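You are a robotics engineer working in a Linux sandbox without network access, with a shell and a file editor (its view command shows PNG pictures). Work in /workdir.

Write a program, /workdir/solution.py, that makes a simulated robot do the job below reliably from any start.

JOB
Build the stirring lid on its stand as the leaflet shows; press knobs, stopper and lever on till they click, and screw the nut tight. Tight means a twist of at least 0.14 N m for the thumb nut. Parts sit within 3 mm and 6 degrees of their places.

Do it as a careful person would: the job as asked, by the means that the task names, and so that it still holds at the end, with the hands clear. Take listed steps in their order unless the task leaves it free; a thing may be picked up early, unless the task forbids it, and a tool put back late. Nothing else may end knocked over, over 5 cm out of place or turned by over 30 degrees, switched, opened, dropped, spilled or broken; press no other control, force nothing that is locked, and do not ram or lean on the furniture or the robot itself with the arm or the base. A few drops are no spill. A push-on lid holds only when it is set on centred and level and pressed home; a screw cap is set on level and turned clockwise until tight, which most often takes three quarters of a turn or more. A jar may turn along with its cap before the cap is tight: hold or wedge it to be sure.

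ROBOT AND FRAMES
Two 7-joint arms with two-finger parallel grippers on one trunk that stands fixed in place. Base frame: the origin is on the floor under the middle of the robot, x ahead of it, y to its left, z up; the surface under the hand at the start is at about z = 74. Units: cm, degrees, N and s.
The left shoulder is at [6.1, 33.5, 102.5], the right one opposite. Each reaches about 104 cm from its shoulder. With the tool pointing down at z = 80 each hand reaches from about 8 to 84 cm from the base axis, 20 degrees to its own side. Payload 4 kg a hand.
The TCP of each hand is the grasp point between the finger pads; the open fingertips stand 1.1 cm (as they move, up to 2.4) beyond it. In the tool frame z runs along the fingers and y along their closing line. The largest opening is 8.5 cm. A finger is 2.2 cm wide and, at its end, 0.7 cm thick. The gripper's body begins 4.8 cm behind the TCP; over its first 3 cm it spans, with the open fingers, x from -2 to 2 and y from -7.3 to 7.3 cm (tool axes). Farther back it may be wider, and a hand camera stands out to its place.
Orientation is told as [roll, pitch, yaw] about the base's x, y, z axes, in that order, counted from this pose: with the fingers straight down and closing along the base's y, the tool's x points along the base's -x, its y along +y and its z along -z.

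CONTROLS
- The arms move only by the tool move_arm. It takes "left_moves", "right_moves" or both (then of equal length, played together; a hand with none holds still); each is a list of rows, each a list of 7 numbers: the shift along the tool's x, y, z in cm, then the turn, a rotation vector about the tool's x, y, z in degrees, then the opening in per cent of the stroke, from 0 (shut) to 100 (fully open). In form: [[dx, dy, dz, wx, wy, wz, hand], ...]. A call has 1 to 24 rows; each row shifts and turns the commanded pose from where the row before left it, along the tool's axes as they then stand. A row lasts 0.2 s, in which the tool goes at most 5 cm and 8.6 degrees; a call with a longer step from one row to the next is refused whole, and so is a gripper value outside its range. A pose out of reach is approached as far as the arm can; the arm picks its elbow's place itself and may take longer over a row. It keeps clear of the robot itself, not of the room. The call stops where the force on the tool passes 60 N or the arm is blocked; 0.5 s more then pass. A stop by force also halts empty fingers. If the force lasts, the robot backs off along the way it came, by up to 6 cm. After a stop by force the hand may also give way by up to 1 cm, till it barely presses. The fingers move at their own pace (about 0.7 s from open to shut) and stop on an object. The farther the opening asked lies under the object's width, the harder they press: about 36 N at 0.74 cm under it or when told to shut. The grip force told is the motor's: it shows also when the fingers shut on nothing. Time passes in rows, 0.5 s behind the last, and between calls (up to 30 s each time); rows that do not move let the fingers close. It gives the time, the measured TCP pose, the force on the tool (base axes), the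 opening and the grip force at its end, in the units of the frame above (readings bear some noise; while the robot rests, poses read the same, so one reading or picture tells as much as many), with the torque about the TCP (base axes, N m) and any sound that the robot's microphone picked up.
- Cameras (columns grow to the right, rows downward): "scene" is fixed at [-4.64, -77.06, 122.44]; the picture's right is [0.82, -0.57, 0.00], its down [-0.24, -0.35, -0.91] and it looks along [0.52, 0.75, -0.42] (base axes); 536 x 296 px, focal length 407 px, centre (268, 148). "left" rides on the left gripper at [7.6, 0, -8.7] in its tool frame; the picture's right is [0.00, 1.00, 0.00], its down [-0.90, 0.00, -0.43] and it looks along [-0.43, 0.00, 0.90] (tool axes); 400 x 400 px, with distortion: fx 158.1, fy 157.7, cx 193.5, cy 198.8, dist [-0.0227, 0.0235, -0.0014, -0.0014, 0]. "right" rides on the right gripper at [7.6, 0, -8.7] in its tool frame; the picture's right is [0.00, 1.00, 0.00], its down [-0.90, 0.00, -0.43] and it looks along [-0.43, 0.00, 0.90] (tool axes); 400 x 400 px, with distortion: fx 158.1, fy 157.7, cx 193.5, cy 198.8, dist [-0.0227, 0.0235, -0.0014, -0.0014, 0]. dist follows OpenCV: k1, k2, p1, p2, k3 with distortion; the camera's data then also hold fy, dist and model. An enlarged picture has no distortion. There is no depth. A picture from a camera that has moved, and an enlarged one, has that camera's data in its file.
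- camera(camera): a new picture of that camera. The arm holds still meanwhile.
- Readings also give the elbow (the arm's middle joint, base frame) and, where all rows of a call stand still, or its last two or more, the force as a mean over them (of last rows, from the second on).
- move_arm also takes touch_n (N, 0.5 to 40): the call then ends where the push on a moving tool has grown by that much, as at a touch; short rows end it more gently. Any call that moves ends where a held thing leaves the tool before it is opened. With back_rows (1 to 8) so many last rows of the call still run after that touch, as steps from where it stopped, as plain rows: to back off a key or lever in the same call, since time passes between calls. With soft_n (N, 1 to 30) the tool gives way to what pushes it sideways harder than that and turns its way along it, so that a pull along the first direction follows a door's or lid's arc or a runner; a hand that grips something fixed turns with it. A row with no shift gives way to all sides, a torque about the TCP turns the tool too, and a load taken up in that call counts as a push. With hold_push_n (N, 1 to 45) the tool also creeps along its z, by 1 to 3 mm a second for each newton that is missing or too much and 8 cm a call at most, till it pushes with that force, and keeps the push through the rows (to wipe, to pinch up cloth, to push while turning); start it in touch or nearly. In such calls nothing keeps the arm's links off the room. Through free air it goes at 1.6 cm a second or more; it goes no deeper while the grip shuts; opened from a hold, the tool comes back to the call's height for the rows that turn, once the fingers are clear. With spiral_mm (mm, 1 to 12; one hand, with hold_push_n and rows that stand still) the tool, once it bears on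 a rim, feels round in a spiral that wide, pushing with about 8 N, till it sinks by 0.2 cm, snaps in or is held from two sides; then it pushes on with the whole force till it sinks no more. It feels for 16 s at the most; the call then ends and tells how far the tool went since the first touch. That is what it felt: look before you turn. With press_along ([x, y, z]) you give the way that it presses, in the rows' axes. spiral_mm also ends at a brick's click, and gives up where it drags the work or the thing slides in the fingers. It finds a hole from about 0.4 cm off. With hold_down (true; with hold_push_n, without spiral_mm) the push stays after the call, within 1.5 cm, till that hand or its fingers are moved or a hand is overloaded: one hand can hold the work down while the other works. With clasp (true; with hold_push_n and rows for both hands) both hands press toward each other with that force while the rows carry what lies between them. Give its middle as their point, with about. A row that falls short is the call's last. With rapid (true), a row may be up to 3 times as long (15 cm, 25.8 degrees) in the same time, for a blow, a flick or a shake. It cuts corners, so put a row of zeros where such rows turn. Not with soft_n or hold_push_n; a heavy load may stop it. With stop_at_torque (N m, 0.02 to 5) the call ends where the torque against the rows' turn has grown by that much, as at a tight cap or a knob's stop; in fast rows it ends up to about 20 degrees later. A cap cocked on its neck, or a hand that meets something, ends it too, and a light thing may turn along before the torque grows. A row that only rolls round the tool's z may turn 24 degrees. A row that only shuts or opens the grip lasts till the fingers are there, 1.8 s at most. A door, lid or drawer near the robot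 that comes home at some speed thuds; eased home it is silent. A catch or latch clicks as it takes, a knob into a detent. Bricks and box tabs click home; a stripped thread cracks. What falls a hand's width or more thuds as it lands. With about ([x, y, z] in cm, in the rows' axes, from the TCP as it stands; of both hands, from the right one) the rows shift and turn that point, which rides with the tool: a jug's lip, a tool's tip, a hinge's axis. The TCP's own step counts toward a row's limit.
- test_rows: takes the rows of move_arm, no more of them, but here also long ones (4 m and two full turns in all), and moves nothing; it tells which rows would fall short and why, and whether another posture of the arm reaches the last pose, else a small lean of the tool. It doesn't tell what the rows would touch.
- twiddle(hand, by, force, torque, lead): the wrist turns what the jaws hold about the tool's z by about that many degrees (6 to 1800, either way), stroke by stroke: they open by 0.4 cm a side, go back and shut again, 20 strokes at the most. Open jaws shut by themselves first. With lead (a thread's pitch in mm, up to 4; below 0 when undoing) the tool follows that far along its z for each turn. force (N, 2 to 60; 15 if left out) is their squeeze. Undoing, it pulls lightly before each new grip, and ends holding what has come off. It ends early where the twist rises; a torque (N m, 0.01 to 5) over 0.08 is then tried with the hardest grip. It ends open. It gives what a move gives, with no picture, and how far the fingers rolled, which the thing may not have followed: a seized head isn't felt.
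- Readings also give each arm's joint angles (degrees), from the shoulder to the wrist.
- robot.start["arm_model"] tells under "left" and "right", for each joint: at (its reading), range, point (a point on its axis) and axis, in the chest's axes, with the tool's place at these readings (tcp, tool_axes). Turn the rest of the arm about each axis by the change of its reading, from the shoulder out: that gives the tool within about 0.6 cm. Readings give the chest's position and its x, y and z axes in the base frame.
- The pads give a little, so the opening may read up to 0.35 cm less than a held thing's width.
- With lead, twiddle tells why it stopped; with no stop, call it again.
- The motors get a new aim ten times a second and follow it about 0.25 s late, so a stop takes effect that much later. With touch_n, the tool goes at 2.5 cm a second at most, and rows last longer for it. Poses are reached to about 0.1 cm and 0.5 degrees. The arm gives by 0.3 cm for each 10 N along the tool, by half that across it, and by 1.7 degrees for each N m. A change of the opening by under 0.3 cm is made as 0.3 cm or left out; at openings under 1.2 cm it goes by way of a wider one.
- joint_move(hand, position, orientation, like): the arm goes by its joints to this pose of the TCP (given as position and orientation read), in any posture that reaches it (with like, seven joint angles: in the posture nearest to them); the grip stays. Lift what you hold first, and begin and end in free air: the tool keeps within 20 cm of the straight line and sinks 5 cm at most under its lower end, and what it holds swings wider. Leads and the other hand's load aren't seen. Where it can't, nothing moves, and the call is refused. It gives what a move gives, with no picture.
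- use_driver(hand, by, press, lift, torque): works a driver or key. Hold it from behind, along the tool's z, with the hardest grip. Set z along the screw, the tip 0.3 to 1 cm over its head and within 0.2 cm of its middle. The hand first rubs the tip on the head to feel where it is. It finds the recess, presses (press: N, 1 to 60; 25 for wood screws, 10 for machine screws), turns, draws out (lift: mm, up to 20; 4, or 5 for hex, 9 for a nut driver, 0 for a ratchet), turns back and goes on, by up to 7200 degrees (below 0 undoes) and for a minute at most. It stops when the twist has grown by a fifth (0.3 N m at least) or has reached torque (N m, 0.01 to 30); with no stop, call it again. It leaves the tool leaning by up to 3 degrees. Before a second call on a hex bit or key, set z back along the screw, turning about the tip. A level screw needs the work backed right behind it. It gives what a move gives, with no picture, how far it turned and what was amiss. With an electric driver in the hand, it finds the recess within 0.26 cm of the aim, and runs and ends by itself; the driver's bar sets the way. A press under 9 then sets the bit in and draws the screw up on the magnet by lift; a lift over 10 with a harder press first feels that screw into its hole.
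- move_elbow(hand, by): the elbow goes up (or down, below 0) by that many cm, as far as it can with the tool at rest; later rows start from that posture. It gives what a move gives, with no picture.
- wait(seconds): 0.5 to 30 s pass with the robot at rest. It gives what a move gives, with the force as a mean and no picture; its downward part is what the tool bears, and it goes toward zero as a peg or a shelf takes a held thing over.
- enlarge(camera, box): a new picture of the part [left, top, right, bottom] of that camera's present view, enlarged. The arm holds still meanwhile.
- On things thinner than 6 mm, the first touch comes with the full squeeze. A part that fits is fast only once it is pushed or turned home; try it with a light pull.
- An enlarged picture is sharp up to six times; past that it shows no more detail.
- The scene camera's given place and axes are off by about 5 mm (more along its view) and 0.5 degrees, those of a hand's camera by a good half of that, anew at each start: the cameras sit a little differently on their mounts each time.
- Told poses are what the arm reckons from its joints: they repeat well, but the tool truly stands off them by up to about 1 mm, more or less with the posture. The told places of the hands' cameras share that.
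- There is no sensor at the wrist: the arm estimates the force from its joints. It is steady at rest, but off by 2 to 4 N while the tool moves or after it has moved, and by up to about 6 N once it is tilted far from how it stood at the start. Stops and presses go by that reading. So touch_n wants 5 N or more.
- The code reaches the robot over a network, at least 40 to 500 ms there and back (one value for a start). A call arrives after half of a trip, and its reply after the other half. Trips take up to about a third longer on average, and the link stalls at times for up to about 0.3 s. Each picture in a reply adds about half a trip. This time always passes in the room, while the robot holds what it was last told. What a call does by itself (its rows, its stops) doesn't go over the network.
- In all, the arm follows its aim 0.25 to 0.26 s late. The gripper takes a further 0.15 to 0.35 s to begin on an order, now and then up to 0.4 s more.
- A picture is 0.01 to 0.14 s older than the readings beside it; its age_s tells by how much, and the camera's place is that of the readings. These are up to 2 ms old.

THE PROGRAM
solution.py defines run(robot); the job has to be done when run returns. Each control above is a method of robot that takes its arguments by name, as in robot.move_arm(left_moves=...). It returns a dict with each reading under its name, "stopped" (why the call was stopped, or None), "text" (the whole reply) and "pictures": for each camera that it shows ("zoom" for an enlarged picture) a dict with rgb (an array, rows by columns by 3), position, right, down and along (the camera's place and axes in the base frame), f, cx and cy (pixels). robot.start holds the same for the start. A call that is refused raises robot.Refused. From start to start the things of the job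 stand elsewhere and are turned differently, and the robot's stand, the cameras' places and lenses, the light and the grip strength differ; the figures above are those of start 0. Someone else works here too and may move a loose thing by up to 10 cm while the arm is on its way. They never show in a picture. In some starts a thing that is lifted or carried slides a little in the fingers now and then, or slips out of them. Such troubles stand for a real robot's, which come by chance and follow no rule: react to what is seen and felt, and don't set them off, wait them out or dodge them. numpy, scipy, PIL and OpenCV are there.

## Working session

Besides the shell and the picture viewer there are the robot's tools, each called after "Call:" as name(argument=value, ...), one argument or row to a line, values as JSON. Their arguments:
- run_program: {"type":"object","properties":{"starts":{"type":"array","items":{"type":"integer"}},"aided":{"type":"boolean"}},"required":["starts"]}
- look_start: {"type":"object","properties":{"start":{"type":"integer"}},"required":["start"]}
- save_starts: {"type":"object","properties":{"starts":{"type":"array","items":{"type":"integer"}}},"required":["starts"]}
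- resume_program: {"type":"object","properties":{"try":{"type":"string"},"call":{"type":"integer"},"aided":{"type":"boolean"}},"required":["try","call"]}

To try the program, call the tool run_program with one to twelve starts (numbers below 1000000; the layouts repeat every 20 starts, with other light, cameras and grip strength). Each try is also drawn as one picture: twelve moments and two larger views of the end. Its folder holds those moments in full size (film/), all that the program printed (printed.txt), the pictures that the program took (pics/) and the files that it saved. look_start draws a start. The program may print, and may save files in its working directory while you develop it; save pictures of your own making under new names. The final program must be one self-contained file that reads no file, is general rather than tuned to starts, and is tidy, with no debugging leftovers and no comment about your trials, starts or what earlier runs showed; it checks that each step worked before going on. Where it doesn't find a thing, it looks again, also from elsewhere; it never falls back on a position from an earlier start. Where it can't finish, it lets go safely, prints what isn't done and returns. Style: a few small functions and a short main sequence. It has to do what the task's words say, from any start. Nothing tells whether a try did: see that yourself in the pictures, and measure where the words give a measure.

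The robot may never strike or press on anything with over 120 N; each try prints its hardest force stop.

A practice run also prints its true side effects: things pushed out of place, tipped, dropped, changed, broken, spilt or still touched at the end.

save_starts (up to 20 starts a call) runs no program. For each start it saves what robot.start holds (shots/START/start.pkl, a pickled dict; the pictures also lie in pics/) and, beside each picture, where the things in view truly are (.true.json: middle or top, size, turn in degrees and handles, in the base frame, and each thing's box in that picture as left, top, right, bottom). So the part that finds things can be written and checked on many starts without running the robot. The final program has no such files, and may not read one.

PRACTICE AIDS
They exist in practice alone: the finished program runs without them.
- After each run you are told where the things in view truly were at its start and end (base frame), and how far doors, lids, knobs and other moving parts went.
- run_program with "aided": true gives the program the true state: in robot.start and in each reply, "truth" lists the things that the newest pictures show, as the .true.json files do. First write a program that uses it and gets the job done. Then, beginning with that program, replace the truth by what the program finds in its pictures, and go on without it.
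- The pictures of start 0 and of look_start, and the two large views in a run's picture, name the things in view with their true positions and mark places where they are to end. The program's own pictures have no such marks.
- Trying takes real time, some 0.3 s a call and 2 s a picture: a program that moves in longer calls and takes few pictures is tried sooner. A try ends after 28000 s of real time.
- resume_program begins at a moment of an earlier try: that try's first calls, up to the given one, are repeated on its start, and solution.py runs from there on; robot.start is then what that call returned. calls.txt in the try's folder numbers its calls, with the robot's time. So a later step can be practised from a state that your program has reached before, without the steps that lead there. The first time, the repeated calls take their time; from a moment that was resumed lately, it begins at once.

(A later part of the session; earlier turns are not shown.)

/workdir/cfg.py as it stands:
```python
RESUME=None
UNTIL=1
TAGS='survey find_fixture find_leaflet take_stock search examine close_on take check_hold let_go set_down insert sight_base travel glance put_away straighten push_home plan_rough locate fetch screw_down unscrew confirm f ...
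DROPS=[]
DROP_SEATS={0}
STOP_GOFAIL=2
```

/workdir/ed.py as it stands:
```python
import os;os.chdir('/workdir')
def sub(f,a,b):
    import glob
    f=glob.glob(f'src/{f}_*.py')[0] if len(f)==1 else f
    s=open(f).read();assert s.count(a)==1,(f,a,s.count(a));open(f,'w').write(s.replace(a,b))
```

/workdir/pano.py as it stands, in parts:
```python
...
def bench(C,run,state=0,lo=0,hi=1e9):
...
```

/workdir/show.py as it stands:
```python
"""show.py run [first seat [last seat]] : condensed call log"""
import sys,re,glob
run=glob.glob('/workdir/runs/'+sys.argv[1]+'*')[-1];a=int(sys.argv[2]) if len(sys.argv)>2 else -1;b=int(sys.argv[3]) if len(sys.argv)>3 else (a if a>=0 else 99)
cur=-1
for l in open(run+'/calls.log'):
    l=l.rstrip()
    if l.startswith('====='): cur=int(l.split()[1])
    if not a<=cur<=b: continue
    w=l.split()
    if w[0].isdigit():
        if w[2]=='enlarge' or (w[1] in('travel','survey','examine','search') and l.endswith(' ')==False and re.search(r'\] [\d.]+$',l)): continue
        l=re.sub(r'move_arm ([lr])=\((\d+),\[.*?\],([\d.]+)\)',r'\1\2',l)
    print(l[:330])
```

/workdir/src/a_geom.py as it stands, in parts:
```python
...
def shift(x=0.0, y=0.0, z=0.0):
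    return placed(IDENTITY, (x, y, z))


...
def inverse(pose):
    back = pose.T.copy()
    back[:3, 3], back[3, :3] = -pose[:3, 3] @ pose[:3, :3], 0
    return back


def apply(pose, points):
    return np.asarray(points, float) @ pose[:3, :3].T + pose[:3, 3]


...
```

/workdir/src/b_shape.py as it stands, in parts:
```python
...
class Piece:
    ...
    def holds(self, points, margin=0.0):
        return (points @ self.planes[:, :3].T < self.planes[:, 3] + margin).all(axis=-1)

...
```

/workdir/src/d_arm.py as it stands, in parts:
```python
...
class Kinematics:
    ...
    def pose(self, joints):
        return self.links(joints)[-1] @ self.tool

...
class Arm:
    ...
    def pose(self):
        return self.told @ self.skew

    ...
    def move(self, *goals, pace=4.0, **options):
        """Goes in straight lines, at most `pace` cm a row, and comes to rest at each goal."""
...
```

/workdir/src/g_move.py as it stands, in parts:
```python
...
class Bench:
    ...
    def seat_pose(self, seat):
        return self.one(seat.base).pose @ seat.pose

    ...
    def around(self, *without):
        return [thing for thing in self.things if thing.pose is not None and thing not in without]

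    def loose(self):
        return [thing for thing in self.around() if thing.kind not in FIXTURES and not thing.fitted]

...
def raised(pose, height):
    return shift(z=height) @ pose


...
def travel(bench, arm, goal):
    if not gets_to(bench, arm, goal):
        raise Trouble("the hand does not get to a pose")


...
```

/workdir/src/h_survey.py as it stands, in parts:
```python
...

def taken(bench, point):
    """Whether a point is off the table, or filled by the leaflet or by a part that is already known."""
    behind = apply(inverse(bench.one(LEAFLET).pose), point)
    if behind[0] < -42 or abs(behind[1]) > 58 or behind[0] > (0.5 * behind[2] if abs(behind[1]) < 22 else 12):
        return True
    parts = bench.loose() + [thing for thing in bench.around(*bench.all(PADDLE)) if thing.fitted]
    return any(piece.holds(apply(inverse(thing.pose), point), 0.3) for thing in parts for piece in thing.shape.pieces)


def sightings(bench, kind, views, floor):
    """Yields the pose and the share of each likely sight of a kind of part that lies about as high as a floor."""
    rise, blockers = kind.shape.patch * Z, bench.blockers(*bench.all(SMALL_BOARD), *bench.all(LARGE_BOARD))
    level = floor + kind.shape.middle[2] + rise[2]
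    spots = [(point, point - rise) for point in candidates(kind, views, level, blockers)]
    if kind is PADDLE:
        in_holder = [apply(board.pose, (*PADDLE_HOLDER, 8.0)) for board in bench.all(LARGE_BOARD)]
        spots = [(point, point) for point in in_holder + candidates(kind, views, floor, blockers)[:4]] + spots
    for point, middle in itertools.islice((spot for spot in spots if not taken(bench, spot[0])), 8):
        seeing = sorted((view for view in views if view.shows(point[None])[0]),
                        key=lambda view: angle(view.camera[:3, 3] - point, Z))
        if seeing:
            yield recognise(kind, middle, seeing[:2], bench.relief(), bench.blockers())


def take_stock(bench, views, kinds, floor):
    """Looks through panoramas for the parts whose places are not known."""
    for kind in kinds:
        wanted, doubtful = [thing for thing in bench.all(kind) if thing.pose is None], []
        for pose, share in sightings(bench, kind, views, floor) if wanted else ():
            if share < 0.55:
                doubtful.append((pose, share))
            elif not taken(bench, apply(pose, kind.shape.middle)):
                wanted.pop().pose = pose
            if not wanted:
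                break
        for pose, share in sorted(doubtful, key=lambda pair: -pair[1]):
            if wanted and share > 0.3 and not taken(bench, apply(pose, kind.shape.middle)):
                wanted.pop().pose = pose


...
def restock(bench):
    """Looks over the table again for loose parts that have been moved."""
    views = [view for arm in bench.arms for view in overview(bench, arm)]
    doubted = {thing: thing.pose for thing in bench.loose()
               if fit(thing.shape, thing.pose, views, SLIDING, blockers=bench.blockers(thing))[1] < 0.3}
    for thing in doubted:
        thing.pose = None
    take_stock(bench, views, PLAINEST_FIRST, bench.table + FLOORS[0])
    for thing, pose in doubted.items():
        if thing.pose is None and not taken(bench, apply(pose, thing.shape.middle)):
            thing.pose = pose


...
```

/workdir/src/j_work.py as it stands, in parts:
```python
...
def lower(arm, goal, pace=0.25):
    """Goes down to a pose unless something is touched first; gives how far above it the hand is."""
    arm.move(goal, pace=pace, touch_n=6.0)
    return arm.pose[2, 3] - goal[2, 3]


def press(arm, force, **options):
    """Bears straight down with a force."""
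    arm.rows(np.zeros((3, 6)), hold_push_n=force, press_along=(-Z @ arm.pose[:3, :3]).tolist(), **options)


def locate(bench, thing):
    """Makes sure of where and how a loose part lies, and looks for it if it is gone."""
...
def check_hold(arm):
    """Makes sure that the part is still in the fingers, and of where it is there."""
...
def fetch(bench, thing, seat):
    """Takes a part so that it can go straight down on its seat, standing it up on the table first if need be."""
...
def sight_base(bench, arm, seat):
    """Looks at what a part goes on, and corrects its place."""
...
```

```bash
cd /workdir; python - <<'E'
from ed import sub
sub('h','''def taken(bench, point):
    """Whether a point is off the table, or filled by the leaflet or by a part that is already known."""
''','''def taken(bench, kind, point):
    """Whether a point is off the table, or filled by the leaflet or a known part; the link may lie round a part."""
''')
sub('h','''    parts = bench.loose() + [thing for thing in bench.around(*bench.all(PADDLE)) if thing.fitted]
    return any(piece.holds(apply(inverse(thing.pose), point), 0.3) for thing in parts for piece in thing.shape.pieces)
''','''    parts = bench.loose() + [thing for thing in bench.around(*bench.all(PADDLE)) if thing.fitted]
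    return kind is not LINK and any(piece.holds(apply(inverse(thing.pose), point), 0.3)
                                    for thing in parts for piece in thing.shape.pieces)
''')
s=open('src/h_survey.py').read()
s=s.replace('taken(bench, spot[0])','taken(bench, kind, spot[0])').replace('taken(bench, apply(pose, kind.shape.middle))','taken(bench, kind, apply(pose, kind.shape.middle))').replace('taken(bench, apply(pose, thing.shape.middle))','taken(bench, thing.kind, apply(pose, thing.shape.middle))')
open('src/h_survey.py','w').write(s)
E
grep -n "taken(" src/*.py; sed -i 's/^UNTIL=.*/UNTIL=16/; /STOP_GOFAIL/d' cfg.py; awk 'length>120' src/*.py
```

```text
src/h_survey.py:122:def taken(bench, kind, point):
src/h_survey.py:140:    for point, middle in itertools.islice((spot for spot in spots if not taken(bench, kind, spot[0])), 8):
src/h_survey.py:154:            elif not taken(bench, kind, apply(pose, kind.shape.middle)):
src/h_survey.py:159:            if wanted and share > 0.3 and not taken(bench, kind, apply(pose, kind.shape.middle)):
src/h_survey.py:194:        if thing.pose is None and not taken(bench, thing.kind, apply(pose, thing.shape.middle)):
```

Call:
run_program(
  starts=[40,43],
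  aided=true,
)

```text
start 40: the program ran to its end; ended at 1882 s after 947 calls; force stops 0; side effects: none; picture: runs/043_start40/film.png
truly, at the start (base frame, cm): stirring paddle middle [52.0, 27.0, 81.9], turned -90.0 degrees; pouring lid middle [37.8, 28.7, 76.6], turned -100.0 degrees; spout shutter middle [47.4, -17.9, 76.4], turned -90.0 degrees; short spring middle [39.4, -18.8, 75.8], turned -166.0 degrees; link frame middle [52.0, 37.8, 76.3], turned -90.0 degrees; shaft seal middle [41.9, -12.7, 75.6], turned -90.0 degrees; long spring middle [45.9, -24.2, 76.1], turned -135.0 degrees; thrust washer middle [47.4, -12.7, 76.1], turned -90.0 degrees; drive bar middle [53.4, -13.2, 75.7], turned -123.0 degrees; clamp knob middle [34.9, -7.1, 75.0], turned 96.0 degrees; clamp knob middle [42.4, -16.4, 75.9], turned 35.0 degrees; clamp knob middle [36.4, -23.1, 76.2], turned -90.0 degrees; clamp knob middle [31.2, -29.6, 74.7], turned 162.0 degrees; vent stopper middle [52.4, -36.7, 74.7], turned -90.0 degrees; thumb lever middle [52.4, -26.0, 76.7], turned -90.0 degrees; thumb nut middle [34.9, -17.4, 76.0], turned -65.0 degrees
truly, at the end (base frame, cm): stirring paddle middle [47.9, 4.1, 81.8], turned -89.0 degrees; pouring lid middle [47.9, 1.5, 82.9], turned -90.0 degrees; spout shutter middle [47.9, 8.2, 84.5], turned -90.0 degrees; short spring middle [48.0, -5.0, 84.0], turned 119.0 degrees; link frame middle [48.0, 3.9, 85.4], turned -90.0 degrees; shaft seal middle [47.9, 4.1, 84.0], turned -148.0 degrees; long spring middle [47.9, 4.2, 85.3], turned -91.0 degrees; thrust washer middle [47.9, 4.2, 86.4], turned -34.0 degrees; drive bar middle [47.9, 4.2, 87.1], turned -92.0 degrees; clamp knob middle [51.7,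 1.2, 83.8], turned 98.0 degrees; clamp knob middle [44.1, 7.1, 83.8], turned -170.0 degrees; clamp knob middle [51.7, 7.2, 83.8], turned -132.0 degrees; clamp knob middle [44.1, 1.1, 83.8], turned -49.0 degrees; vent stopper middle [51.5, 4.2, 83.9], turned 122.0 degrees; thumb lever middle [47.9, -3.0, 84.3], turned -90.0 degrees; thumb nut middle [47.9, 4.1, 88.5], turned -41.0 degrees
Trying again, as the seal slipped in the fingers.

start 43: the program ran to its end; ended at 1917 s after 1034 calls; force stops 0; side effects: none; picture: runs/043_start43/film.png
truly, at the start (base frame, cm): stirring paddle middle [50.3, 24.7, 81.9], turned -87.0 degrees; pouring lid middle [35.7, 21.1, 76.6], turned -174.0 degrees; spout shutter middle [47.8, -23.2, 76.4], turned 14.0 degrees; short spring middle [48.7, -19.5, 75.8], turned -133.0 degrees; link frame middle [49.8, 35.4, 76.3], turned -87.0 degrees; shaft seal middle [33.2, -16.4, 75.6], turned -96.0 degrees; long spring middle [43.1, -16.7, 76.1], turned -179.0 degrees; thrust washer middle [47.4, -12.7, 76.1], turned -90.0 degrees; drive bar middle [52.4, -15.0, 75.7], turned -90.0 degrees; clamp knob middle [36.1, -21.9, 75.9], turned 3.0 degrees; clamp knob middle [47.9, -16.4, 75.9], turned -5.0 degrees; clamp knob middle [38.1, -26.8, 75.9], turned -64.0 degrees; clamp knob middle [40.4, -10.7, 75.9], turned -83.0 degrees; vent stopper middle [38.6, -31.6, 75.8], turned 154.0 degrees; thumb lever middle [52.4, -26.0, 76.7], turned -90.0 degrees; thumb nut middle [45.7, -32.7, 75.4], turned 176.0 degrees
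truly, at the end (base frame, cm): stirring paddle middle [47.9, 4.0, 81.8], turned -89.0 degrees; pouring lid middle [47.9, 1.3, 82.9], turned -90.0 degrees; spout shutter middle [47.9, 8.0, 84.5], turned 90.0 degrees; short spring middle [47.9, -5.2, 84.0], turned -118.0 degrees; link frame middle [47.9, 3.7, 85.4], turned -90.0 degrees; shaft seal middle [47.9, 3.9, 84.0], turned -66.0 degrees; long spring middle [47.9, 3.9, 85.3], turned 156.0 degrees; thrust washer middle [47.9, 3.9, 86.4], turned -43.0 degrees; drive bar middle [47.9, 3.9, 87.1], turned -88.0 degrees; clamp knob middle [51.7, 6.9, 83.8], turned 71.0 degrees; clamp knob middle [44.1, 0.9, 83.8], turned 103.0 degrees; clamp knob middle [44.1, 6.9, 83.8], turned 165.0 degrees; clamp knob middle [51.7, 0.9, 83.8], turned -156.0 degrees; vent stopper middle [51.5, 3.9, 83.9], turned -115.0 degrees; thumb lever middle [48.0, -3.2, 84.3], turned -89.0 degrees; thumb nut middle [47.8, 3.9, 88.5], turned -164.0 degrees
```

```bash
cd /workdir; python show.py 043_start40 10 11 | cut -c1-210; for f in runs/04[3]*/calls.log runs/02[2-6]*/calls.log; do echo -n "$f "; awk '/^=====/{s=$2} /spiral_mm/{printf "%s ", s}' $f; echo; done
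```

```text
===== 10 seal
   recognise seal 0.97 [ 41.84 -12.62  75.59] t0.0 y1.9 ERR [-0.06  0.08 -0.01] true t0 y-90
   plan_move r 0.9 w1.9 pick(0.0 tilt 0 yaw 167 o3.1) place(0.2 tilt 0 yaw 135 o3.1) end tilt 180
646 close_on r1 -> [34.91,-16.55,82.31] [-0.4,-0.3,135.3] [0.6,-1.3,0.2] 3.0
   refit seal 0.97 [ 41.8  -12.61  75.59] t180.0 y-14.4 moved [-0.03  0.01 -0.  ] ERR [-0.1   0.09 -0.01] true t0 y-90
650 close_on r2 -> [41.83,-12.63,80.33] [-0.3,0.5,167.7] [1.6,-0.4,-0.2] 3.0
651 close_on r12 touch_n=6.0 -> [41.87,-12.67,77.79] [-0.6,-0.4,166.9] [1.2,-0.5,1.0] 3.0
   lower -0.03
652 close_on r1 -> [41.87,-12.66,77.82] [-0.6,-0.4,166.9] [1.2,-0.5,1.7] 1.55
653 take r5 -> [41.9,-12.62,78.47] [-0.7,-0.3,166.9] [2.0,-1.4,0.7] 1.65 stopped in row 1 (right hand): the held thing left the tool; the commanded pose is now the measured one
   TROUBLE take the seal slipped in the fingers
654 recover r1 -> [41.92,-12.62,78.48] [-0.6,-0.3,166.9] [2.1,-1.3,0.8] 2.84
655 restock r2 -> [41.92,-12.64,81.45] [-0.7,-0.3,166.9] [1.1,-0.1,-0.3] 2.84
656 restock joint_move hand=right -> [46.91,-32.37,96.27] [2.8,2.7,131.8] [-0.2,-1.9,0.6] 2.84
657 restock joint_move hand=right -> [38.0,-46.0,111.99] [-0.1,0.2,100.1] [1.7,-0.1,-1.2] 2.84
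658 restock r2 -> [37.99,-46.01,112.01] [-0.4,-0.1,100.2] [1.6,0.0,-0.9] 2.84
659 restock joint_move hand=left -> [42.3,38.6,109.12] [-4.1,-1.1,-160.0] [0.2,0.3,0.2] 2.67
660 restock joint_move hand=left -> [44.6,29.81,106.52] [1.1,-4.4,99.8] [0.8,1.5,-0.1] 2.67
661 restock joint_move hand=left -> [45.53,20.08,105.29] [0.1,-0.1,0.2] [-0.2,1.1,-1.1] 2.67
662 restock l2 -> [45.54,20.1,105.28] [-0.3,0.2,-0.2] [0.3,0.7,-1.0] 2.67
669 restock joint_move hand=left -> [45.52,36.08,105.24] [-0.1,0.1,0.0] [0.4,-1.2,0.0] 2.67
670 restock l2 -> [45.53,36.1,105.36] [0.0,0.1,0.0] [0.7,-1.1,-0.8] 2.67
677 restock l9 -> [37.89,45.94,111.99] [-0.4,0.1,60.4] [1.4,-0.5,-0.8] 2.67
678 restock joint_move hand=right -> [46.28,-31.36,103.79] [1.6,-2.1,-130.0] [1.8,-0.8,0.1] 2.84
679 restock joint_move hand=right -> [45.5,-11.87,95.29] [-0.2,0.1,-0.2] [2.0,-0.7,0.5] 2.84
680 restock r2 -> [45.59,-11.93,95.33] [-0.2,0.1,0.3] [1.7,-1.2,0.2] 2.84
687 restock joint_move hand=right -> [45.49,-27.95,95.26] [-0.1,-0.2,-0.1] [0.7,-0.4,-1.1] 2.84
688 restock r2 -> [45.55,-27.82,95.26] [-0.1,-0.1,0.5] [0.7,-0.8,-0.8] 2.84
   recognise seal 0.98 [ 41.9  -12.65  75.59] t0.0 y-1.3 ERR [-0.1   0.05 -0.01] true t0 y-84
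   plan_move r 0.9 w1.9 pick(0.0 tilt 0 yaw 14 o3.1) place(0.2 tilt 0 yaw -45 o3.1) end tilt 180
704 close_on r1 -> [47.63,-23.79,82.29] [-0.5,0.2,-14.7] [1.7,-0.2,-0.9] 3.14
   refit seal 0.99 [ 41.94 -12.63  75.59] t180.0 y15.4 moved [ 0.04  0.01 -0.  ] ERR [-0.06  0.07 -0.01] true t0 y-84
707 close_on r2 -> [41.9,-12.64,80.25] [-0.4,-0.3,14.1] [1.4,0.3,0.2] 3.14
708 close_on r11 touch_n=6.0 -> [41.91,-12.64,77.86] [-0.2,0.3,14.1] [2.2,-0.1,1.3] 3.14
   lower 0.04
709 close_on r1 -> [41.92,-12.62,77.82] [-0.2,0.3,14.1] [3.0,-0.1,1.2] 1.75 stopped in row 1 (right hand): the held thing left the tool; the commanded pose is now the measured one
710 take r5 -> [41.97,-12.57,81.31] [-0.2,0.3,14.1] [1.7,-0.3,0.8] 1.72
   seen_in_hand seal [ 41.97 -12.56  79.08] t179.7 y13.7 moved [0. 0. 0.] ERR [-0.03  0.04 -0.02] true t2 y-89
   fit lid 0.88 [47.96  1.38 82.87] t0.0 y-90.2 moved [-0.02 -0.05 -0.  ] ERR [-0.04  0.08 -0.03] true t0 y-90
   seen_in_hand seal [48.05  4.11 91.37] t179.8 y-45.4 moved [0. 0. 0.] ERR [-0.05  0.01 -0.13] true t2 y-148
717 insert r2 -> [47.93,4.09,91.73] [-0.3,0.3,-45.0] [0.5,-0.2,0.3] 1.72
   fit lid 0.83 [47.96  1.35 82.87] t0.0 y-90.2 moved [ 0.   -0.03  0.  ] ERR [-0.04  0.05 -0.03] true t0 y-90
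   seen_in_hand seal [47.93  4.09 89.5 ] t179.7 y-45.4 moved [0. 0. 0.] ERR [-0.07  0.09 -0.1 ] true t2 y-148
720 insert r2 -> [47.91,3.95,91.43] [-0.3,-0.2,-44.5] [1.1,0.1,0.3] 1.72
721 insert r9 touch_n=6.0 -> [48.01,4.0,90.29] [-0.4,0.2,-44.8] [1.2,-0.8,0.6] 1.85
   lower -0.01
722 insert r24 touch_n=6.0 -> [47.98,4.05,86.7] [-0.4,0.2,-44.8] [0.3,-0.8,1.1] 1.85
723 insert r5 touch_n=6.0 -> [47.95,3.99,86.19] [-0.4,0.2,-44.8] [0.8,-1.0,1.9] 1.85
   lower -0.01
724 let_go r1 -> [47.93,3.98,86.03] [-0.5,0.2,-44.8] [1.1,-1.5,1.3] 3.14
725 let_go r6 -> [47.93,3.98,90.11] [-0.4,0.2,-44.8] [1.1,-1.5,-0.3] 3.14
   fit lid 0.72 [47.98  1.35 82.87] t0.0 y-90.2 moved [0.02 0.   0.  ] ERR [-0.02  0.05 -0.03] true t0 y-90
   refit seal 0.97 [47.97  3.95 83.97] t0.0 y-93.9 moved [-0.01 -0.06 -0.  ] ERR [-0.03 -0.05 -0.03] true t0 y-148
STATE 11 call 727 cpu 110
===== 11 long spring
   recognise long spring 0.86 [ 45.88 -24.11  76.09] t0.0 y14.4 ERR [-0.02  0.09 -0.01] true t0 y-135
   plan_move r 0.3 w1.4 pick(0.0 tilt 0 yaw -31 o2.6) place(0.2 tilt 0 yaw 15 o2.6) end tilt 180
734 close_on r1 -> [51.72,-35.39,82.82] [-0.3,-0.1,-14.6] [1.7,-0.2,0.0] 2.61
   refit long spring 0.81 [ 45.91 -24.15  76.09] t180.0 y123.3 moved [ 0.03 -0.04 -0.  ] ERR [ 0.01  0.05 -0.01] true t0 y-135
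737 close_on r2 -> [45.88,-24.07,80.33] [-0.4,0.0,-30.1] [0.7,-0.3,0.1] 2.61
738 close_on r11 touch_n=6.0 -> [45.92,-24.15,77.79] [-0.4,0.0,-30.6] [1.7,0.4,1.4] 2.61
   lower -0.05
739 close_on r1 -> [45.94,-24.15,77.81] [-0.4,-0.1,-30.6] [1.8,0.4,1.4] 1.35
740 take r5 -> [45.97,-24.15,81.37] [-0.4,0.0,-30.6] [1.3,-0.4,0.5] 1.35
   seen_in_hand long spring [ 45.94 -24.14  79.65] t179.9 y149.0 moved [0. 0. 0.] ERR [0.04 0.06 0.05] true t0 y-135
   fit lid 0.80 [47.98  1.39 82.87] t0.0 y-90.2 moved [0.01 0.04 0.  ] ERR [-0.02  0.09 -0.03] true t0 y-90
   seen_in_hand long spring [47.94  4.02 91.85] t179.9 y-165.4 moved [0. 0. 0.] ERR [-0.06  0.02 -0.05] true t0 y-89
747 insert r2 -> [48.07,4.0,91.68] [-0.4,-0.2,14.9] [-0.2,-0.4,0.4] 1.35
   fit lid 0.81 [47.97  1.36 82.87] t0.0 y-90.1 moved [-0.01 -0.03  0.  ] ERR [-0.03  0.06 -0.03] true t0 y-90
   seen_in_hand long spring [48.05  3.99 89.96] t179.8 y-165.5 moved [0. 0. 0.] ERR [ 0.05 -0.01  0.06] true t0 y-89
750 insert r2 -> [47.96,4.1,91.4] [-0.4,-0.1,15.5] [0.6,-0.7,-0.3] 1.35
751 insert r9 touch_n=6.0 -> [48.02,3.87,90.31] [0.0,0.1,15.4] [0.0,0.9,0.3] 1.35
   lower 0.02
752 insert r24 touch_n=6.0 -> [48.05,3.95,90.16] [0.0,0.1,15.5] [0.6,0.5,0.5] 1.35 stopped in row 5 (right hand): the force on the tool changed by as much as was asked; the commanded pose now lies on the row's 
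   lower 3.17
753 insert r6 -> [48.03,3.95,92.67] [0.0,0.1,15.4] [0.1,-1.7,-0.3] 1.35
   fit lid 0.80 [47.99  1.38 82.87] t0.0 y-90.1 moved [0.02 0.02 0.  ] ERR [-0.01 -0.02 -0.03] true t0 y-90
   seen_in_hand long spring [47.99  3.95 90.95] t179.7 y-165.0 moved [0. 0. 0.] ERR [-0.01  0.05  0.05] true t0 y-89
756 insert r2 -> [47.77,3.95,91.65] [-0.4,-0.1,15.5] [0.9,-2.2,-0.1] 1.35
   fit lid 0.78 [47.99  1.36 82.87] t0.0 y-90.1 moved [-0.   -0.02  0.  ] ERR [-0.01 -0.04 -0.03] true t0 y-90
   seen_in_hand long spring [47.74  3.94 89.93] t179.9 y-164.9 moved [0. 0. 0.] ERR [-0.06  0.04 -0.07] true t0 y-89
759 insert r2 -> [47.91,4.04,91.4] [-0.4,-0.1,14.9] [0.2,-2.2,0.9] 1.35
760 insert r9 touch_n=6.0 -> [47.83,3.93,90.26] [-0.4,-0.1,14.9] [0.5,-2.0,0.5] 1.35
   lower -0.03
761 insert r23 touch_n=6.0 -> [47.83,3.92,90.21] [-0.4,-0.1,15.0] [0.4,-1.7,0.1] 1.35 stopped in row 5 (right hand): the force on the tool changed by as much as was asked; the commanded pose now lies on the row
   lower 3.22
762 insert r6 -> [47.84,3.93,92.62] [-0.4,-0.2,15.0] [1.2,-0.1,0.4] 1.35
   fit lid 0.82 [47.92  1.36 82.87] t0.0 y-90.0 moved [-0.07 -0.    0.  ] ERR [-0.08  0.06 -0.03] true t0 y-90
   seen_in_hand long spring [47.82  3.92 90.9 ] t179.8 y-165.4 moved [0. 0. 0.] ERR [ 0.02  0.02 -0.  ] true t0 y-90
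765 insert r2 -> [48.14,4.07,91.65] [0.0,0.1,15.5] [1.1,0.4,-0.1] 1.35
   fit lid 0.81 [47.9   1.38 82.87] t0.0 y-89.9 moved [-0.02  0.02  0.  ] ERR [-0.1   0.08 -0.03] true t0 y-90
   seen_in_hand long spring [48.1   4.07 89.93] t179.7 y-164.9 moved [0. 0. 0.] ERR [ 0.    0.07 -0.07] true t0 y-89
768 insert r2 -> [48.07,4.06,91.38] [-0.7,0.3,15.5] [0.0,-0.5,0.1] 1.35
769 insert r9 touch_n=6.0 -> [48.07,4.08,90.27] [-0.4,-0.1,15.5] [0.7,-0.8,0.5] 1.35
   lower -0.02
770 insert r23 touch_n=6.0 -> [48.09,4.13,90.21] [-0.4,-0.1,15.4] [-0.2,0.1,1.1] 1.35 stopped in row 5 (right hand): the force on the tool changed by as much as was asked; the commanded pose now lies on the row
   lower 3.22
771 insert r6 -> [48.07,4.09,92.55] [-0.4,-0.1,15.5] [1.2,0.9,-0.7] 1.35
   fit lid 0.81 [47.92  1.39 82.87] t0.0 y-90.0 moved [0.03 0.02 0.  ] ERR [-0.08  0.09 -0.03] true t0 y-90
   seen_in_hand long spring [48.04  4.08 90.83] t179.9 y-164.9 moved [0. 0. 0.] ERR [-0.06  0.08  0.03] true t0 y-89
774 insert r2 -> [47.94,4.01,91.76] [0.0,0.2,15.5] [1.1,0.2,0.4] 1.35
   fit lid 0.81 [47.93  1.37 82.87] t0.0 y-90.0 moved [ 0.   -0.02  0.  ] ERR [-0.07  0.07 -0.03] true t0 y-90
   seen_in_hand long spring [47.9   4.01 90.04] t179.6 y-164.9 moved [0. 0. 0.] ERR [ 0.    0.01 -0.06] true t0 y-89
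777 insert r2 -> [47.97,4.03,91.3] [-0.4,-0.1,15.4] [1.4,-0.6,0.4] 1.35
778 insert r8 touch_n=6.0 -> [47.97,4.05,90.37] [-0.4,-0.1,15.5] [2.9,-0.6,0.8] 1.35
   lower 0.08
779 insert r24 touch_n=6.0 -> [48.01,4.05,87.01] [-0.4,-0.1,15.5] [1.0,-0.5,2.6] 1.35
   lower 0.02
780 let_go r1 -> [47.98,4.02,86.91] [-0.4,-0.1,15.5] [1.0,-0.7,0.4] 2.57
781 let_go r5 -> [47.99,3.97,90.97] [-0.4,-0.2,15.5] [2.2,-1.0,0.8] 2.57
   fit lid 0.77 [47.93  1.37 82.87] t0.0 y-90.0 moved [ 0.   -0.01  0.  ] ERR [-0.07  0.07 -0.03] true t0 y-90
   refit long spring 0.47 [48.01  4.04 85.27] t0.0 y-104.7 moved [ 0.08  0.02 -0.  ] ERR [ 0.01  0.04 -0.03] true t0 y-89
784 confirm r2 -> [47.99,3.94,93.97] [-0.4,-0.2,15.5] [1.1,-0.4,0.4] 2.57
785 confirm joint_move hand=right -> [53.71,15.24,91.98] [0.1,0.2,14.9] [0.5,-1.2,0.3] 2.57
786 confirm r2 -> [53.71,15.22,92.0] [-0.3,-0.1,15.4] [0.7,-0.8,1.0] 2.57
788 confirm joint_move hand=right -> [45.84,7.81,92.39] [0.1,-0.1,30.2] [1.5,0.4,0.7] 2.57
789 confirm r2 -> [45.84,7.84,92.36] [-0.4,-0.2,30.2] [1.5,0.6,0.0] 2.57
791 confirm r5 -> [53.67,-3.3,91.99] [-0.3,0.3,15.3] [0.2,-0.3,0.5] 2.57
   fit long spring 0.41 [47.96  4.02 85.45] t2.2 y-86.5 moved [ 0.03 -0.    0.18] ERR [-0.04  0.02  0.15] true t0 y-89
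STATE 12 call 792 cpu 115
runs/043_start40/calls.log 
runs/043_start43/calls.log 
runs/022_start14/calls.log 
runs/022_start16/calls.log 
runs/022_start18/calls.log 
runs/022_start3/calls.log 
runs/022_start5/calls.log 
runs/022_start6/calls.log 
runs/023_start3/calls.log 15 
runs/024_start20/calls.log 
runs/024_start21/calls.log 
runs/024_start22/calls.log 
runs/024_start23/calls.log 
runs/025_start24/calls.log 10 10 10 10 
runs/025_start25/calls.log 
runs/025_start26/calls.log 
runs/025_start27/calls.log 
runs/026_start28/calls.log 
runs/026_start29/calls.log 
runs/026_start30/calls.log 
runs/026_start31/calls.log 15 
runs/026_start32/calls.log 11 
```

```bash
cd /workdir; python - <<'E'
import glob,re,collections
D=collections.defaultdict(list)
for f in sorted(glob.glob('runs/0[2-4]*/calls.log')):
    seat=-1;ins=False;cur=[]
    for l in open(f):
        if l.startswith('====='):
            if cur: D[seat].append((f[5:-10],cur))
            seat=int(l.split()[1]);cur=[]
        w=l.split()
        if w and w[0].isdigit(): ins=w[1]=='insert'
        if ins and 'spiral' in l: cur.append('S')
        if ins and w[0]=='lower': cur.append(float(w[1]))
for s in sorted(D):
    odd=[(r,c) for r,c in D[s] if len(c)>2]
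    print(s,len(D[s]),[(r[:3]+r[9:],c[:14]) for r,c in odd])
E
```

```text
0 43 []
1 36 [('02110', [-0.02, 0.33, 0.05, -0.01]), ('02112', [0.1, 4.81, -0.09, 0.02]), ('02116', [-0.03, 0.61, -0.08, 0.61, -0.01, 0.56, 0.04, 0.57, -0.08, 0.22]), ('02527', [0.08, 4.85, -0.05, 0.38]), ('02631', [-0.1, 5.33, -0.08, 5.24, 0.32, 0.59, 0.02, -0.0])]
2 36 []
3 36 [('0202', [0.68, 'S', -0.02, 0.17]), ('02110', [0.69, 'S', -0.06, 0.14])]
4 36 []
5 36 []
6 33 []
7 34 []
8 31 []
9 32 []
10 30 [('02524', [1.32, 'S', 0.3, 4.41, 0.33, 'S', 0.3, 4.44, 1.34, 'S', 0.09, 3.73, 0.31, 4.13])]
11 29 [('0201', [-0.02, 3.16, -0.04, -0.03]), ('0202', [0.78, 'S', 0.76, 0.0, 3.17, 0.76, 'S', 0.76, -0.03, 0.06]), ('02113', [0.04, 3.19, 0.82, 'S', 0.01, 3.2, -0.04, 3.19, 0.09, -0.02]), ('02632', [0.06, 3.33, 0.03, 3.31, 0.87, 'S', -0.12, 0.14]), ('04340', [0.02, 3.17, -0.03, 3.22, -0.02, 3.22, 0.08, 0.02])]
12 28 []
13 29 []
14 30 []
```

```bash
cd /workdir; python - <<'E'
from ed import sub
sub('j','''def insert(bench, seat, plan):
    """Brings the part in hand over its seat and down on it, feeling for the way in."""
    arm = plan.arm
    spin = inverse(bench.seat_pose(seat)) @ plan.end.part

    def tool_at(height):
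        return raised(bench.seat_pose(seat) @ spin @ inverse(arm.hold), height)

    def straight_to(height):
        return raised(arm.pose, tool_at(height)[2, 3] - arm.pose[2, 3])

    travel(bench, arm, tool_at(seat.lead + 2.5))
    entered, arm.clicks = max(seat.lead - 0.8, 0.0), 0
    for ahead in (0.0, 0.18, -0.18, 0.0):
        for height in (seat.lead + 0.6, seat.lead + 0.3):
            sight_base(bench, arm, seat)
            check_hold(arm)
            arm.move(tool_at(height) @ shift(ahead))
        short = lower(arm, tool_at(entered) @ shift(ahead), 0.15)
        if short > (0.95 if seat.kind is NUT else 0.33):
            press(arm, 8.0, spiral_mm=4.0)
            short = lower(arm, straight_to(entered), 0.15)
        if short < 0.45 and seat.kind is not NUT:
            short = lower(arm, straight_to(0.0), 0.15)
        if short < (0.95 if seat.kind is NUT else 0.45) or (seat.click and arm.clicks):
            return
        arm.move(straight_to(seat.lead + 1.5), pace=0.5)
''','''def level_with(pose, other):
    """A pose raised or lowered to the height of another."""
    return raised(pose, other[2, 3] - pose[2, 3])


def feel_down(arm, goal, slack, spiral):
    """Goes down to a pose, feeling round for the way if stopped more than a slack above it; gives what is left."""
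    short = lower(arm, goal, 0.15)
    if short > slack:
        press(arm, 8.0, spiral_mm=spiral)
        short = lower(arm, level_with(arm.pose, goal), 0.15)
    return short


def insert(bench, seat, plan):
    """Brings the part in hand over its seat and down on it; the nut only as far as it goes without turning."""
    arm = plan.arm
    spin = inverse(bench.seat_pose(seat)) @ plan.end.part

    def tool_at(height):
        return raised(bench.seat_pose(seat) @ spin @ inverse(arm.hold), height)

    travel(bench, arm, tool_at(seat.lead + 2.5))
    entered, arm.clicks = max(seat.lead - 0.8, 0.0), 0
    for ahead in (0.0, 0.18, -0.18, 0.0):
        for height in (seat.lead + 0.6, seat.lead + 0.3):
            sight_base(bench, arm, seat)
            check_hold(arm)
            arm.move(tool_at(height) @ shift(ahead))
        short = feel_down(arm, tool_at(entered) @ shift(ahead), 0.95 if seat.kind is NUT else 0.33, 4.0)
        if short < 0.45 and seat.kind is not NUT:
            short = feel_down(arm, level_with(arm.pose, tool_at(0.0)), 0.45, 2.0)
        if short < (0.95 if seat.kind is NUT else 0.45) or (seat.click and arm.clicks):
            return
        arm.move(level_with(arm.pose, tool_at(seat.lead + 1.5)), pace=0.5)
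''')
E
sed -i "s/^RESUME=.*/RESUME=('043_start40',11)/; s/^UNTIL=.*/UNTIL=12/" cfg.py
```

```text
(no output)
```

Call:
resume_program(
  try="043_start40",
  call=727,
  aided=true,
)

```text
start 40: the program ran to its end; ended at 1410 s after 40 calls; force stops 0; side effects: none; picture: runs/044_start40/film.png
truly, at the start (base frame, cm): stirring paddle middle [52.0, 27.0, 81.9], turned -90.0 degrees; pouring lid middle [37.8, 28.7, 76.6], turned -100.0 degrees; spout shutter middle [47.4, -17.9, 76.4], turned -90.0 degrees; short spring middle [39.4, -18.8, 75.8], turned -166.0 degrees; link frame middle [52.0, 37.8, 76.3], turned -90.0 degrees; shaft seal middle [41.9, -12.7, 75.6], turned -90.0 degrees; long spring middle [45.9, -24.2, 76.1], turned -135.0 degrees; thrust washer middle [47.4, -12.7, 76.1], turned -90.0 degrees; drive bar middle [53.4, -13.2, 75.7], turned -123.0 degrees; clamp knob middle [34.9, -7.1, 75.0], turned 96.0 degrees; clamp knob middle [42.4, -16.4, 75.9], turned 35.0 degrees; clamp knob middle [36.4, -23.1, 76.2], turned -90.0 degrees; clamp knob middle [31.2, -29.6, 74.7], turned 162.0 degrees; vent stopper middle [52.4, -36.7, 74.7], turned -90.0 degrees; thumb lever middle [52.4, -26.0, 76.7], turned -90.0 degrees; thumb nut middle [34.9, -17.4, 76.0], turned -65.0 degrees
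truly, at the end (base frame, cm): stirring paddle middle [48.0, 4.0, 81.8], turned -90.0 degrees; pouring lid middle [48.0, 1.4, 82.9], turned -90.0 degrees; spout shutter middle [48.1, 8.1, 84.5], turned -90.0 degrees; short spring middle [48.0, -5.1, 84.0], turned 119.0 degrees; link frame middle [52.0, 37.8, 76.3], turned -90.0 degrees; shaft seal middle [48.0, 4.0, 84.0], turned -148.0 degrees; long spring middle [47.9, 4.1, 85.3], turned -83.0 degrees; thrust washer middle [47.4, -12.7, 76.1], turned -90.0 degrees; drive bar middle [53.4, -13.2, 75.7], turned -123.0 degrees; clamp knob middle [51.8, 1.0, 83.8], turned 97.0 degrees; clamp knob middle [44.2, 7.0, 83.8], turned -170.0 degrees; clamp knob middle [51.8, 7.0, 83.8], turned -133.0 degrees; clamp knob middle [44.2, 1.0, 83.8], turned -49.0 degrees; vent stopper middle [51.6, 4.0, 83.9], turned 122.0 degrees; thumb lever middle [48.0, -3.1, 84.3], turned -91.0 degrees; thumb nut middle [34.9, -17.4, 76.0], turned -65.0 degrees
```

```bash
cd /workdir; python show.py 044_start40 11 11 | cut -c1-400 | tail -14
```

```text
754 let_go r6 -> [47.85,4.06,91.1] [-0.3,-0.1,15.2] [0.6,0.4,-0.2] 2.61
   fit lid 0.74 [47.97  1.4  82.87] t0.0 y-90.1 moved [0.   0.02 0.  ] ERR [-0.03 -0.   -0.03] true t0 y-90
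   refit long spring 0.42 [47.91  4.11 85.27] t0.0 y-96.9 moved [-0.06  0.06  0.  ] ERR [ 0.01  0.01 -0.03] true t0 y-83
757 confirm r2 -> [47.92,4.03,92.64] [-0.3,-0.1,15.2] [0.8,0.2,-0.7] 2.61
758 confirm joint_move hand=right -> [53.82,15.28,93.49] [0.0,0.2,15.2] [1.0,-1.2,-0.6] 2.61
759 confirm r2 -> [53.75,15.24,92.03] [-0.4,-0.1,15.2] [0.8,-0.6,-0.3] 2.61
761 confirm joint_move hand=right -> [45.92,7.83,92.42] [0.2,0.0,29.9] [0.5,-1.5,0.3] 2.61
762 confirm r2 -> [45.78,7.85,92.36] [-0.3,-0.1,30.3] [1.1,-1.6,-0.4] 2.61
764 confirm r5 -> [53.84,-3.24,92.02] [-0.5,0.0,15.7] [2.3,-1.1,-0.1] 2.61
   fit long spring 0.48 [47.91  4.11 85.35] t1.7 y-79.3 moved [-0.07  0.07  0.08] ERR [0.01 0.01 0.05] true t0 y-83
STATE 12 call 765 cpu 5
766  joint_move hand=right -> [37.98,-46.04,111.98] [0.0,0.1,-59.9] [0.9,-0.4,-0.1] 2.61
767  r2 -> [38.06,-45.93,112.0] [-0.1,0.1,-59.8] [1.0,-0.2,0.0] 2.61
cpu 5
```

```bash
cd /workdir; python show.py 044_start40 11 11 | cut -c1-500 | grep -A9 "touch_n" | tail -22 | head -14
```

```text
   lower 0.03
739 close_on r1 -> [45.95,-24.13,77.87] [-0.3,-0.1,-37.7] [1.9,0.5,1.5] 1.39
740 take r5 -> [45.93,-24.11,81.36] [-0.3,-0.1,-37.7] [1.3,-0.4,0.4] 1.39
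   seen_in_hand long spring [ 45.92 -24.1   79.58] t179.9 y141.9 moved [0. 0. 0.] ERR [ 0.02 -0.   -0.02] true t0 y-135
   fit lid 0.81 [48.    1.39 82.87] t0.0 y-90.1 moved [0.02 0.04 0.  ] ERR [-0.    0.09 -0.03] true t0 y-90
   seen_in_hand long spring [48.09  3.97 91.94] t179.9 y-165.2 moved [0. 0. 0.] ERR [-0.01  0.07 -0.06] true t0 y-82
747 insert r2 -> [47.94,4.04,91.7] [-0.3,-0.1,15.2] [0.2,-0.3,1.0] 1.39
   fit lid 0.81 [47.97  1.38 82.87] t0.0 y-90.1 moved [-0.03 -0.01  0.  ] ERR [-0.03  0.08 -0.03] true t0 y-90
   seen_in_hand long spring [47.93  4.04 89.92] t179.9 y-165.2 moved [0. 0. 0.] ERR [ 0.03  0.04 -0.08] true t0 y-82
--
751 insert r9 touch_n=6.0 -> [47.91,4.15,90.19] [-0.4,-0.1,15.2] [1.1,0.3,0.6] 1.39
   lower -0.16
752 insert r22 touch_n=6.0 -> [47.91,4.07,87.06] [-0.3,-0.1,15.2] [0.3,-0.5,1.0] 1.39
   lower 0.01
```

```bash
cd /workdir; cat >> cfg.py <<'E'
def EXP(C,b,r):
    import numpy as np
    seat=C.SEATS[RESUME[1]];t=b.one(seat.kind);C.locate(b,t);plan=C.fetch(b,t,seat);arm=plan.arm
    spin=C.inverse(b.seat_pose(seat))@plan.end.part
    at=lambda h:C.raised(b.seat_pose(seat)@spin@C.inverse(arm.hold),h)
    C.travel(b,arm,at(seat.lead+2.5))
    for dx,dy in ((.17,0),(0,.17),(-.17,0),(0,-.17),(.25,0),(0,.25),(-.25,0),(0,-.25)):
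        C.sight_base(b,arm,seat);C.check_hold(arm);o=C.shift(dx,dy)
        arm.move(o@at(seat.lead+.3))
        n=r.n;s1=C.feel_down(arm,o@at(seat.lead-.8),.33,4.0);n1=r.n
        s2=C.feel_down(arm,C.level_with(arm.pose,at(0)),.45,2.0) if s1<.45 else 9
        print(dx,dy,'%.2f %.2f'%(s1,s2),n1-n,r.n-n1)
        arm.move(C.level_with(arm.pose,at(seat.lead+1.5)),pace=.5)
E
```

```text
(no output)
```

Call:
resume_program(
  try="043_start40",
  call=727,
  aided=true,
)

```text
start 40: the program ran to its end; ended at 1648 s after 91 calls; force stops 0; side effects: sl spring is still touched; picture: runs/045_start40/film.png
truly, at the start (base frame, cm): stirring paddle middle [52.0, 27.0, 81.9], turned -90.0 degrees; pouring lid middle [37.8, 28.7, 76.6], turned -100.0 degrees; spout shutter middle [47.4, -17.9, 76.4], turned -90.0 degrees; short spring middle [39.4, -18.8, 75.8], turned -166.0 degrees; link frame middle [52.0, 37.8, 76.3], turned -90.0 degrees; shaft seal middle [41.9, -12.7, 75.6], turned -90.0 degrees; long spring middle [45.9, -24.2, 76.1], turned -135.0 degrees; thrust washer middle [47.4, -12.7, 76.1], turned -90.0 degrees; drive bar middle [53.4, -13.2, 75.7], turned -123.0 degrees; clamp knob middle [34.9, -7.1, 75.0], turned 96.0 degrees; clamp knob middle [42.4, -16.4, 75.9], turned 35.0 degrees; clamp knob middle [36.4, -23.1, 76.2], turned -90.0 degrees; clamp knob middle [31.2, -29.6, 74.7], turned 162.0 degrees; vent stopper middle [52.4, -36.7, 74.7], turned -90.0 degrees; thumb lever middle [52.4, -26.0, 76.7], turned -90.0 degrees; thumb nut middle [34.9, -17.4, 76.0], turned -65.0 degrees
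truly, at the end (base frame, cm): stirring paddle middle [48.0, 4.1, 81.8], turned -90.0 degrees; pouring lid middle [48.0, 1.5, 82.9], turned -90.0 degrees; spout shutter middle [47.9, 8.2, 84.5], turned -90.0 degrees; link frame middle [52.0, 37.8, 76.3], turned -90.0 degrees; shaft seal middle [48.0, 4.1, 84.0], turned -147.0 degrees; long spring middle [48.2, 4.3, 91.0], turned -92.0 degrees; thrust washer middle [47.4, -12.7, 76.1], turned -90.0 degrees; drive bar middle [53.4, -13.2, 75.7], turned -123.0 degrees; clamp knob middle [51.8, 1.1, 83.8], turned 97.0 degrees; clamp knob middle [44.2, 7.1, 83.8], turned -170.0 degrees; clamp knob middle [51.8, 7.1, 83.8], turned -133.0 degrees; clamp knob middle [44.2, 1.1, 83.8], turned -49.0 degrees; vent stopper middle [51.6, 4.1, 83.9], turned 122.0 degrees; thumb lever middle [48.0, -3.0, 84.3], turned -90.0 degrees; thumb nut middle [34.9, -17.4, 76.0], turned -65.0 degrees; lid stand middle [47.9, 2.8, 78.4], turned -90.0 degrees
0.17 0 0.03 3.18 3 3
0 0.17 -0.05 3.17 1 3
-0.17 0 0.07 -0.02 1 3
0 -0.17 -0.01 -0.03 1 3
0.25 0 -0.03 3.16 3 3
0 0.25 -0.03 -0.02 3 3
-0.25 0 -0.05 3.15 3 3
0 -0.25 -0.05 -0.05 3 3
```

```bash
cd /workdir; grep spiral runs/045_start40/calls.log | sed 's/press_along=[^ ]*//' | cut -c1-420
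```

```text
749  move_arm r=(3,[0.0,0.0,0.0,0.0,0.0,0.0],0.0) hold_push_n=8.0  spiral_mm=4.0 -> [47.74,4.26,90.21] [0.1,-0.3,15.1] [1.3,-0.3,1.5] 1.39 stopped in row 3 (right hand): it sank and bears again, or is held from two sides; the commanded pose is now the measured one the right tool went since the first touch: [-0.6, 0.15, -0.9]
752  move_arm r=(3,[0.0,0.0,0.0,0.0,0.0,0.0],0.0) hold_push_n=8.0  spiral_mm=2.0 -> [47.67,4.34,90.18] [0.0,-0.6,14.1] [1.2,-1.3,7.6] 1.35  the right tool went since the first touch: [-0.18, 0.0, -0.03]
760  move_arm r=(3,[0.0,0.0,0.0,0.0,0.0,0.0],0.0) hold_push_n=8.0  spiral_mm=2.0 -> [47.78,4.3,90.16] [-0.1,-0.1,15.0] [1.1,-0.7,8.7] 1.35  the right tool went since the first touch: [-0.12, -0.03, 0.0]
768  move_arm r=(3,[0.0,0.0,0.0,0.0,0.0,0.0],0.0) hold_push_n=8.0  spiral_mm=2.0 -> [47.85,3.99,86.98] [-0.4,-0.3,16.0] [0.5,-0.2,1.0] 1.35 stopped in row 3 (right hand): it sank and bears again, or is held from two sides; the commanded pose is now the measured one the right tool went since the first touch: [0.09, -0.26, -3.19]
776  move_arm r=(3,[0.0,0.0,0.0,0.0,0.0,0.0],0.0) hold_push_n=8.0  spiral_mm=2.0 -> [48.06,4.04,86.97] [-0.4,0.3,17.1] [1.1,0.1,1.0] 1.35 stopped in row 3 (right hand): it sank and bears again, or is held from two sides; the commanded pose is now the measured one the right tool went since the first touch: [0.02, 0.05, -3.19]
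783  move_arm r=(3,[0.0,0.0,0.0,0.0,0.0,0.0],0.0) hold_push_n=8.0  spiral_mm=4.0 -> [47.78,4.24,90.17] [-0.3,-0.4,15.6] [2.2,-1.8,1.5] 1.35 stopped in row 3 (right hand): it sank and bears again, or is held from two sides; the commanded pose is now the measured one the right tool went since the first touch: [-0.49, 0.09, -0.89]
786  move_arm r=(3,[0.0,0.0,0.0,0.0,0.0,0.0],0.0) hold_push_n=8.0  spiral_mm=2.0 -> [47.66,4.24,90.15] [-0.5,-0.8,14.7] [1.7,-0.8,9.3] 1.35  the right tool went since the first touch: [-0.17, -0.06, -0.01]
793  move_arm r=(3,[0.0,0.0,0.0,0.0,0.0,0.0],0.0) hold_push_n=8.0  spiral_mm=4.0 -> [48.09,3.89,90.19] [0.0,-0.2,16.6] [1.1,-0.5,0.7] 1.35 stopped in row 3 (right hand): it sank and bears again, or is held from two sides; the commanded pose is now the measured one the right tool went since the first touch: [0.21, -0.53, -0.88]
796  move_arm r=(3,[0.0,0.0,0.0,0.0,0.0,0.0],0.0) hold_push_n=8.0  spiral_mm=2.0 -> [47.95,4.07,86.98] [-0.2,-0.1,16.6] [3.3,-1.0,0.9] 1.35 stopped in row 3 (right hand): it sank and bears again, or is held from two sides; the commanded pose is now the measured one the right tool went since the first touch: [-0.18, 0.06, -3.19]
803  move_arm r=(3,[0.0,0.0,0.0,0.0,0.0,0.0],0.0) hold_push_n=8.0  spiral_mm=4.0 -> [48.22,4.0,90.17] [-0.4,-0.1,15.7] [1.8,0.1,0.8] 1.35 stopped in row 3 (right hand): it sank and bears again, or is held from two sides; the commanded pose is now the measured one the right tool went since the first touch: [0.5, -0.18, -0.88]
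806  move_arm r=(3,[0.0,0.0,0.0,0.0,0.0,0.0],0.0) hold_push_n=8.0  spiral_mm=2.0 -> [48.16,4.06,90.14] [-0.3,-0.4,14.6] [2.7,-0.5,5.9] 1.35  the right tool went since the first touch: [-0.13, -0.07, -0.02]
813  move_arm r=(3,[0.0,0.0,0.0,0.0,0.0,0.0],0.0) hold_push_n=8.0  spiral_mm=4.0 -> [48.3,4.11,90.15] [-0.2,-0.2,15.2] [2.1,0.6,1.4] 1.35 stopped in row 3 (right hand): it sank and bears again, or is held from two sides; the commanded pose is now the measured one the right tool went since the first touch: [0.19, 0.18, -0.88]
816  move_arm r=(3,[0.0,0.0,0.0,0.0,0.0,0.0],0.0) hold_push_n=8.0  spiral_mm=2.0 -> [48.19,4.31,86.95] [-0.3,-0.2,14.1] [3.1,-0.4,0.5] 1.35 stopped in row 3 (right hand): it sank and bears again, or is held from two sides; the commanded pose is now the measured one the right tool went since the first touch: [-0.16, 0.1, -3.2]
```

```bash
cd /workdir; sed -i 's/C.level_with(arm.pose,at(0)),.45,2.0)/C.level_with(arm.pose,at(0)),.45,4.0)/' cfg.py
```

```text
(no output)
```

Call:
resume_program(
  try="043_start40",
  call=727,
  aided=true,
)

```text
start 40: the program ran to its end; ended at 1575 s after 83 calls; force stops 0; side effects: sl spring is still touched; picture: runs/046_start40/film.png
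truly, at the start (base frame, cm): stirring paddle middle [52.0, 27.0, 81.9], turned -90.0 degrees; pouring lid middle [37.8, 28.7, 76.6], turned -100.0 degrees; spout shutter middle [47.4, -17.9, 76.4], turned -90.0 degrees; short spring middle [39.4, -18.8, 75.8], turned -166.0 degrees; link frame middle [52.0, 37.8, 76.3], turned -90.0 degrees; shaft seal middle [41.9, -12.7, 75.6], turned -90.0 degrees; long spring middle [45.9, -24.2, 76.1], turned -135.0 degrees; thrust washer middle [47.4, -12.7, 76.1], turned -90.0 degrees; drive bar middle [53.4, -13.2, 75.7], turned -123.0 degrees; clamp knob middle [34.9, -7.1, 75.0], turned 96.0 degrees; clamp knob middle [42.4, -16.4, 75.9], turned 35.0 degrees; clamp knob middle [36.4, -23.1, 76.2], turned -90.0 degrees; clamp knob middle [31.2, -29.6, 74.7], turned 162.0 degrees; vent stopper middle [52.4, -36.7, 74.7], turned -90.0 degrees; thumb lever middle [52.4, -26.0, 76.7], turned -90.0 degrees; thumb nut middle [34.9, -17.4, 76.0], turned -65.0 degrees
truly, at the end (base frame, cm): stirring paddle middle [47.9, 4.0, 81.7], turned -90.0 degrees; pouring lid middle [47.9, 1.3, 82.9], turned -90.0 degrees; spout shutter middle [47.8, 8.0, 84.5], turned -90.0 degrees; link frame middle [52.0, 37.8, 76.3], turned -90.0 degrees; shaft seal middle [47.9, 4.0, 84.0], turned -148.0 degrees; long spring middle [47.9, 4.0, 90.9], turned -90.0 degrees; thrust washer middle [47.4, -12.7, 76.1], turned -90.0 degrees; drive bar middle [53.4, -13.2, 75.7], turned -123.0 degrees; clamp knob middle [51.7, 1.0, 83.8], turned 98.0 degrees; clamp knob middle [44.0, 7.0, 83.8], turned -170.0 degrees; clamp knob middle [51.6, 7.0, 83.8], turned -132.0 degrees; clamp knob middle [44.1, 1.0, 83.8], turned -48.0 degrees; vent stopper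 middle [51.5, 4.0, 83.9], turned 122.0 degrees; thumb lever middle [47.9, -3.1, 84.3], turned -90.0 degrees; thumb nut middle [34.9, -17.4, 76.0], turned -65.0 degrees; lid stand middle [47.9, 2.8, 78.4], turned -90.0 degrees
0.17 0 -0.06 0.01 1 3
0 0.17 -0.07 0.01 1 1
-0.17 0 0.02 0.07 1 1
0 -0.17 -0.07 0.00 1 3
0.25 0 -0.01 -0.02 3 3
0 0.25 -0.02 -0.03 3 3
-0.25 0 -0.07 -0.02 3 1
0 -0.25 -0.04 -0.03 3 3
```

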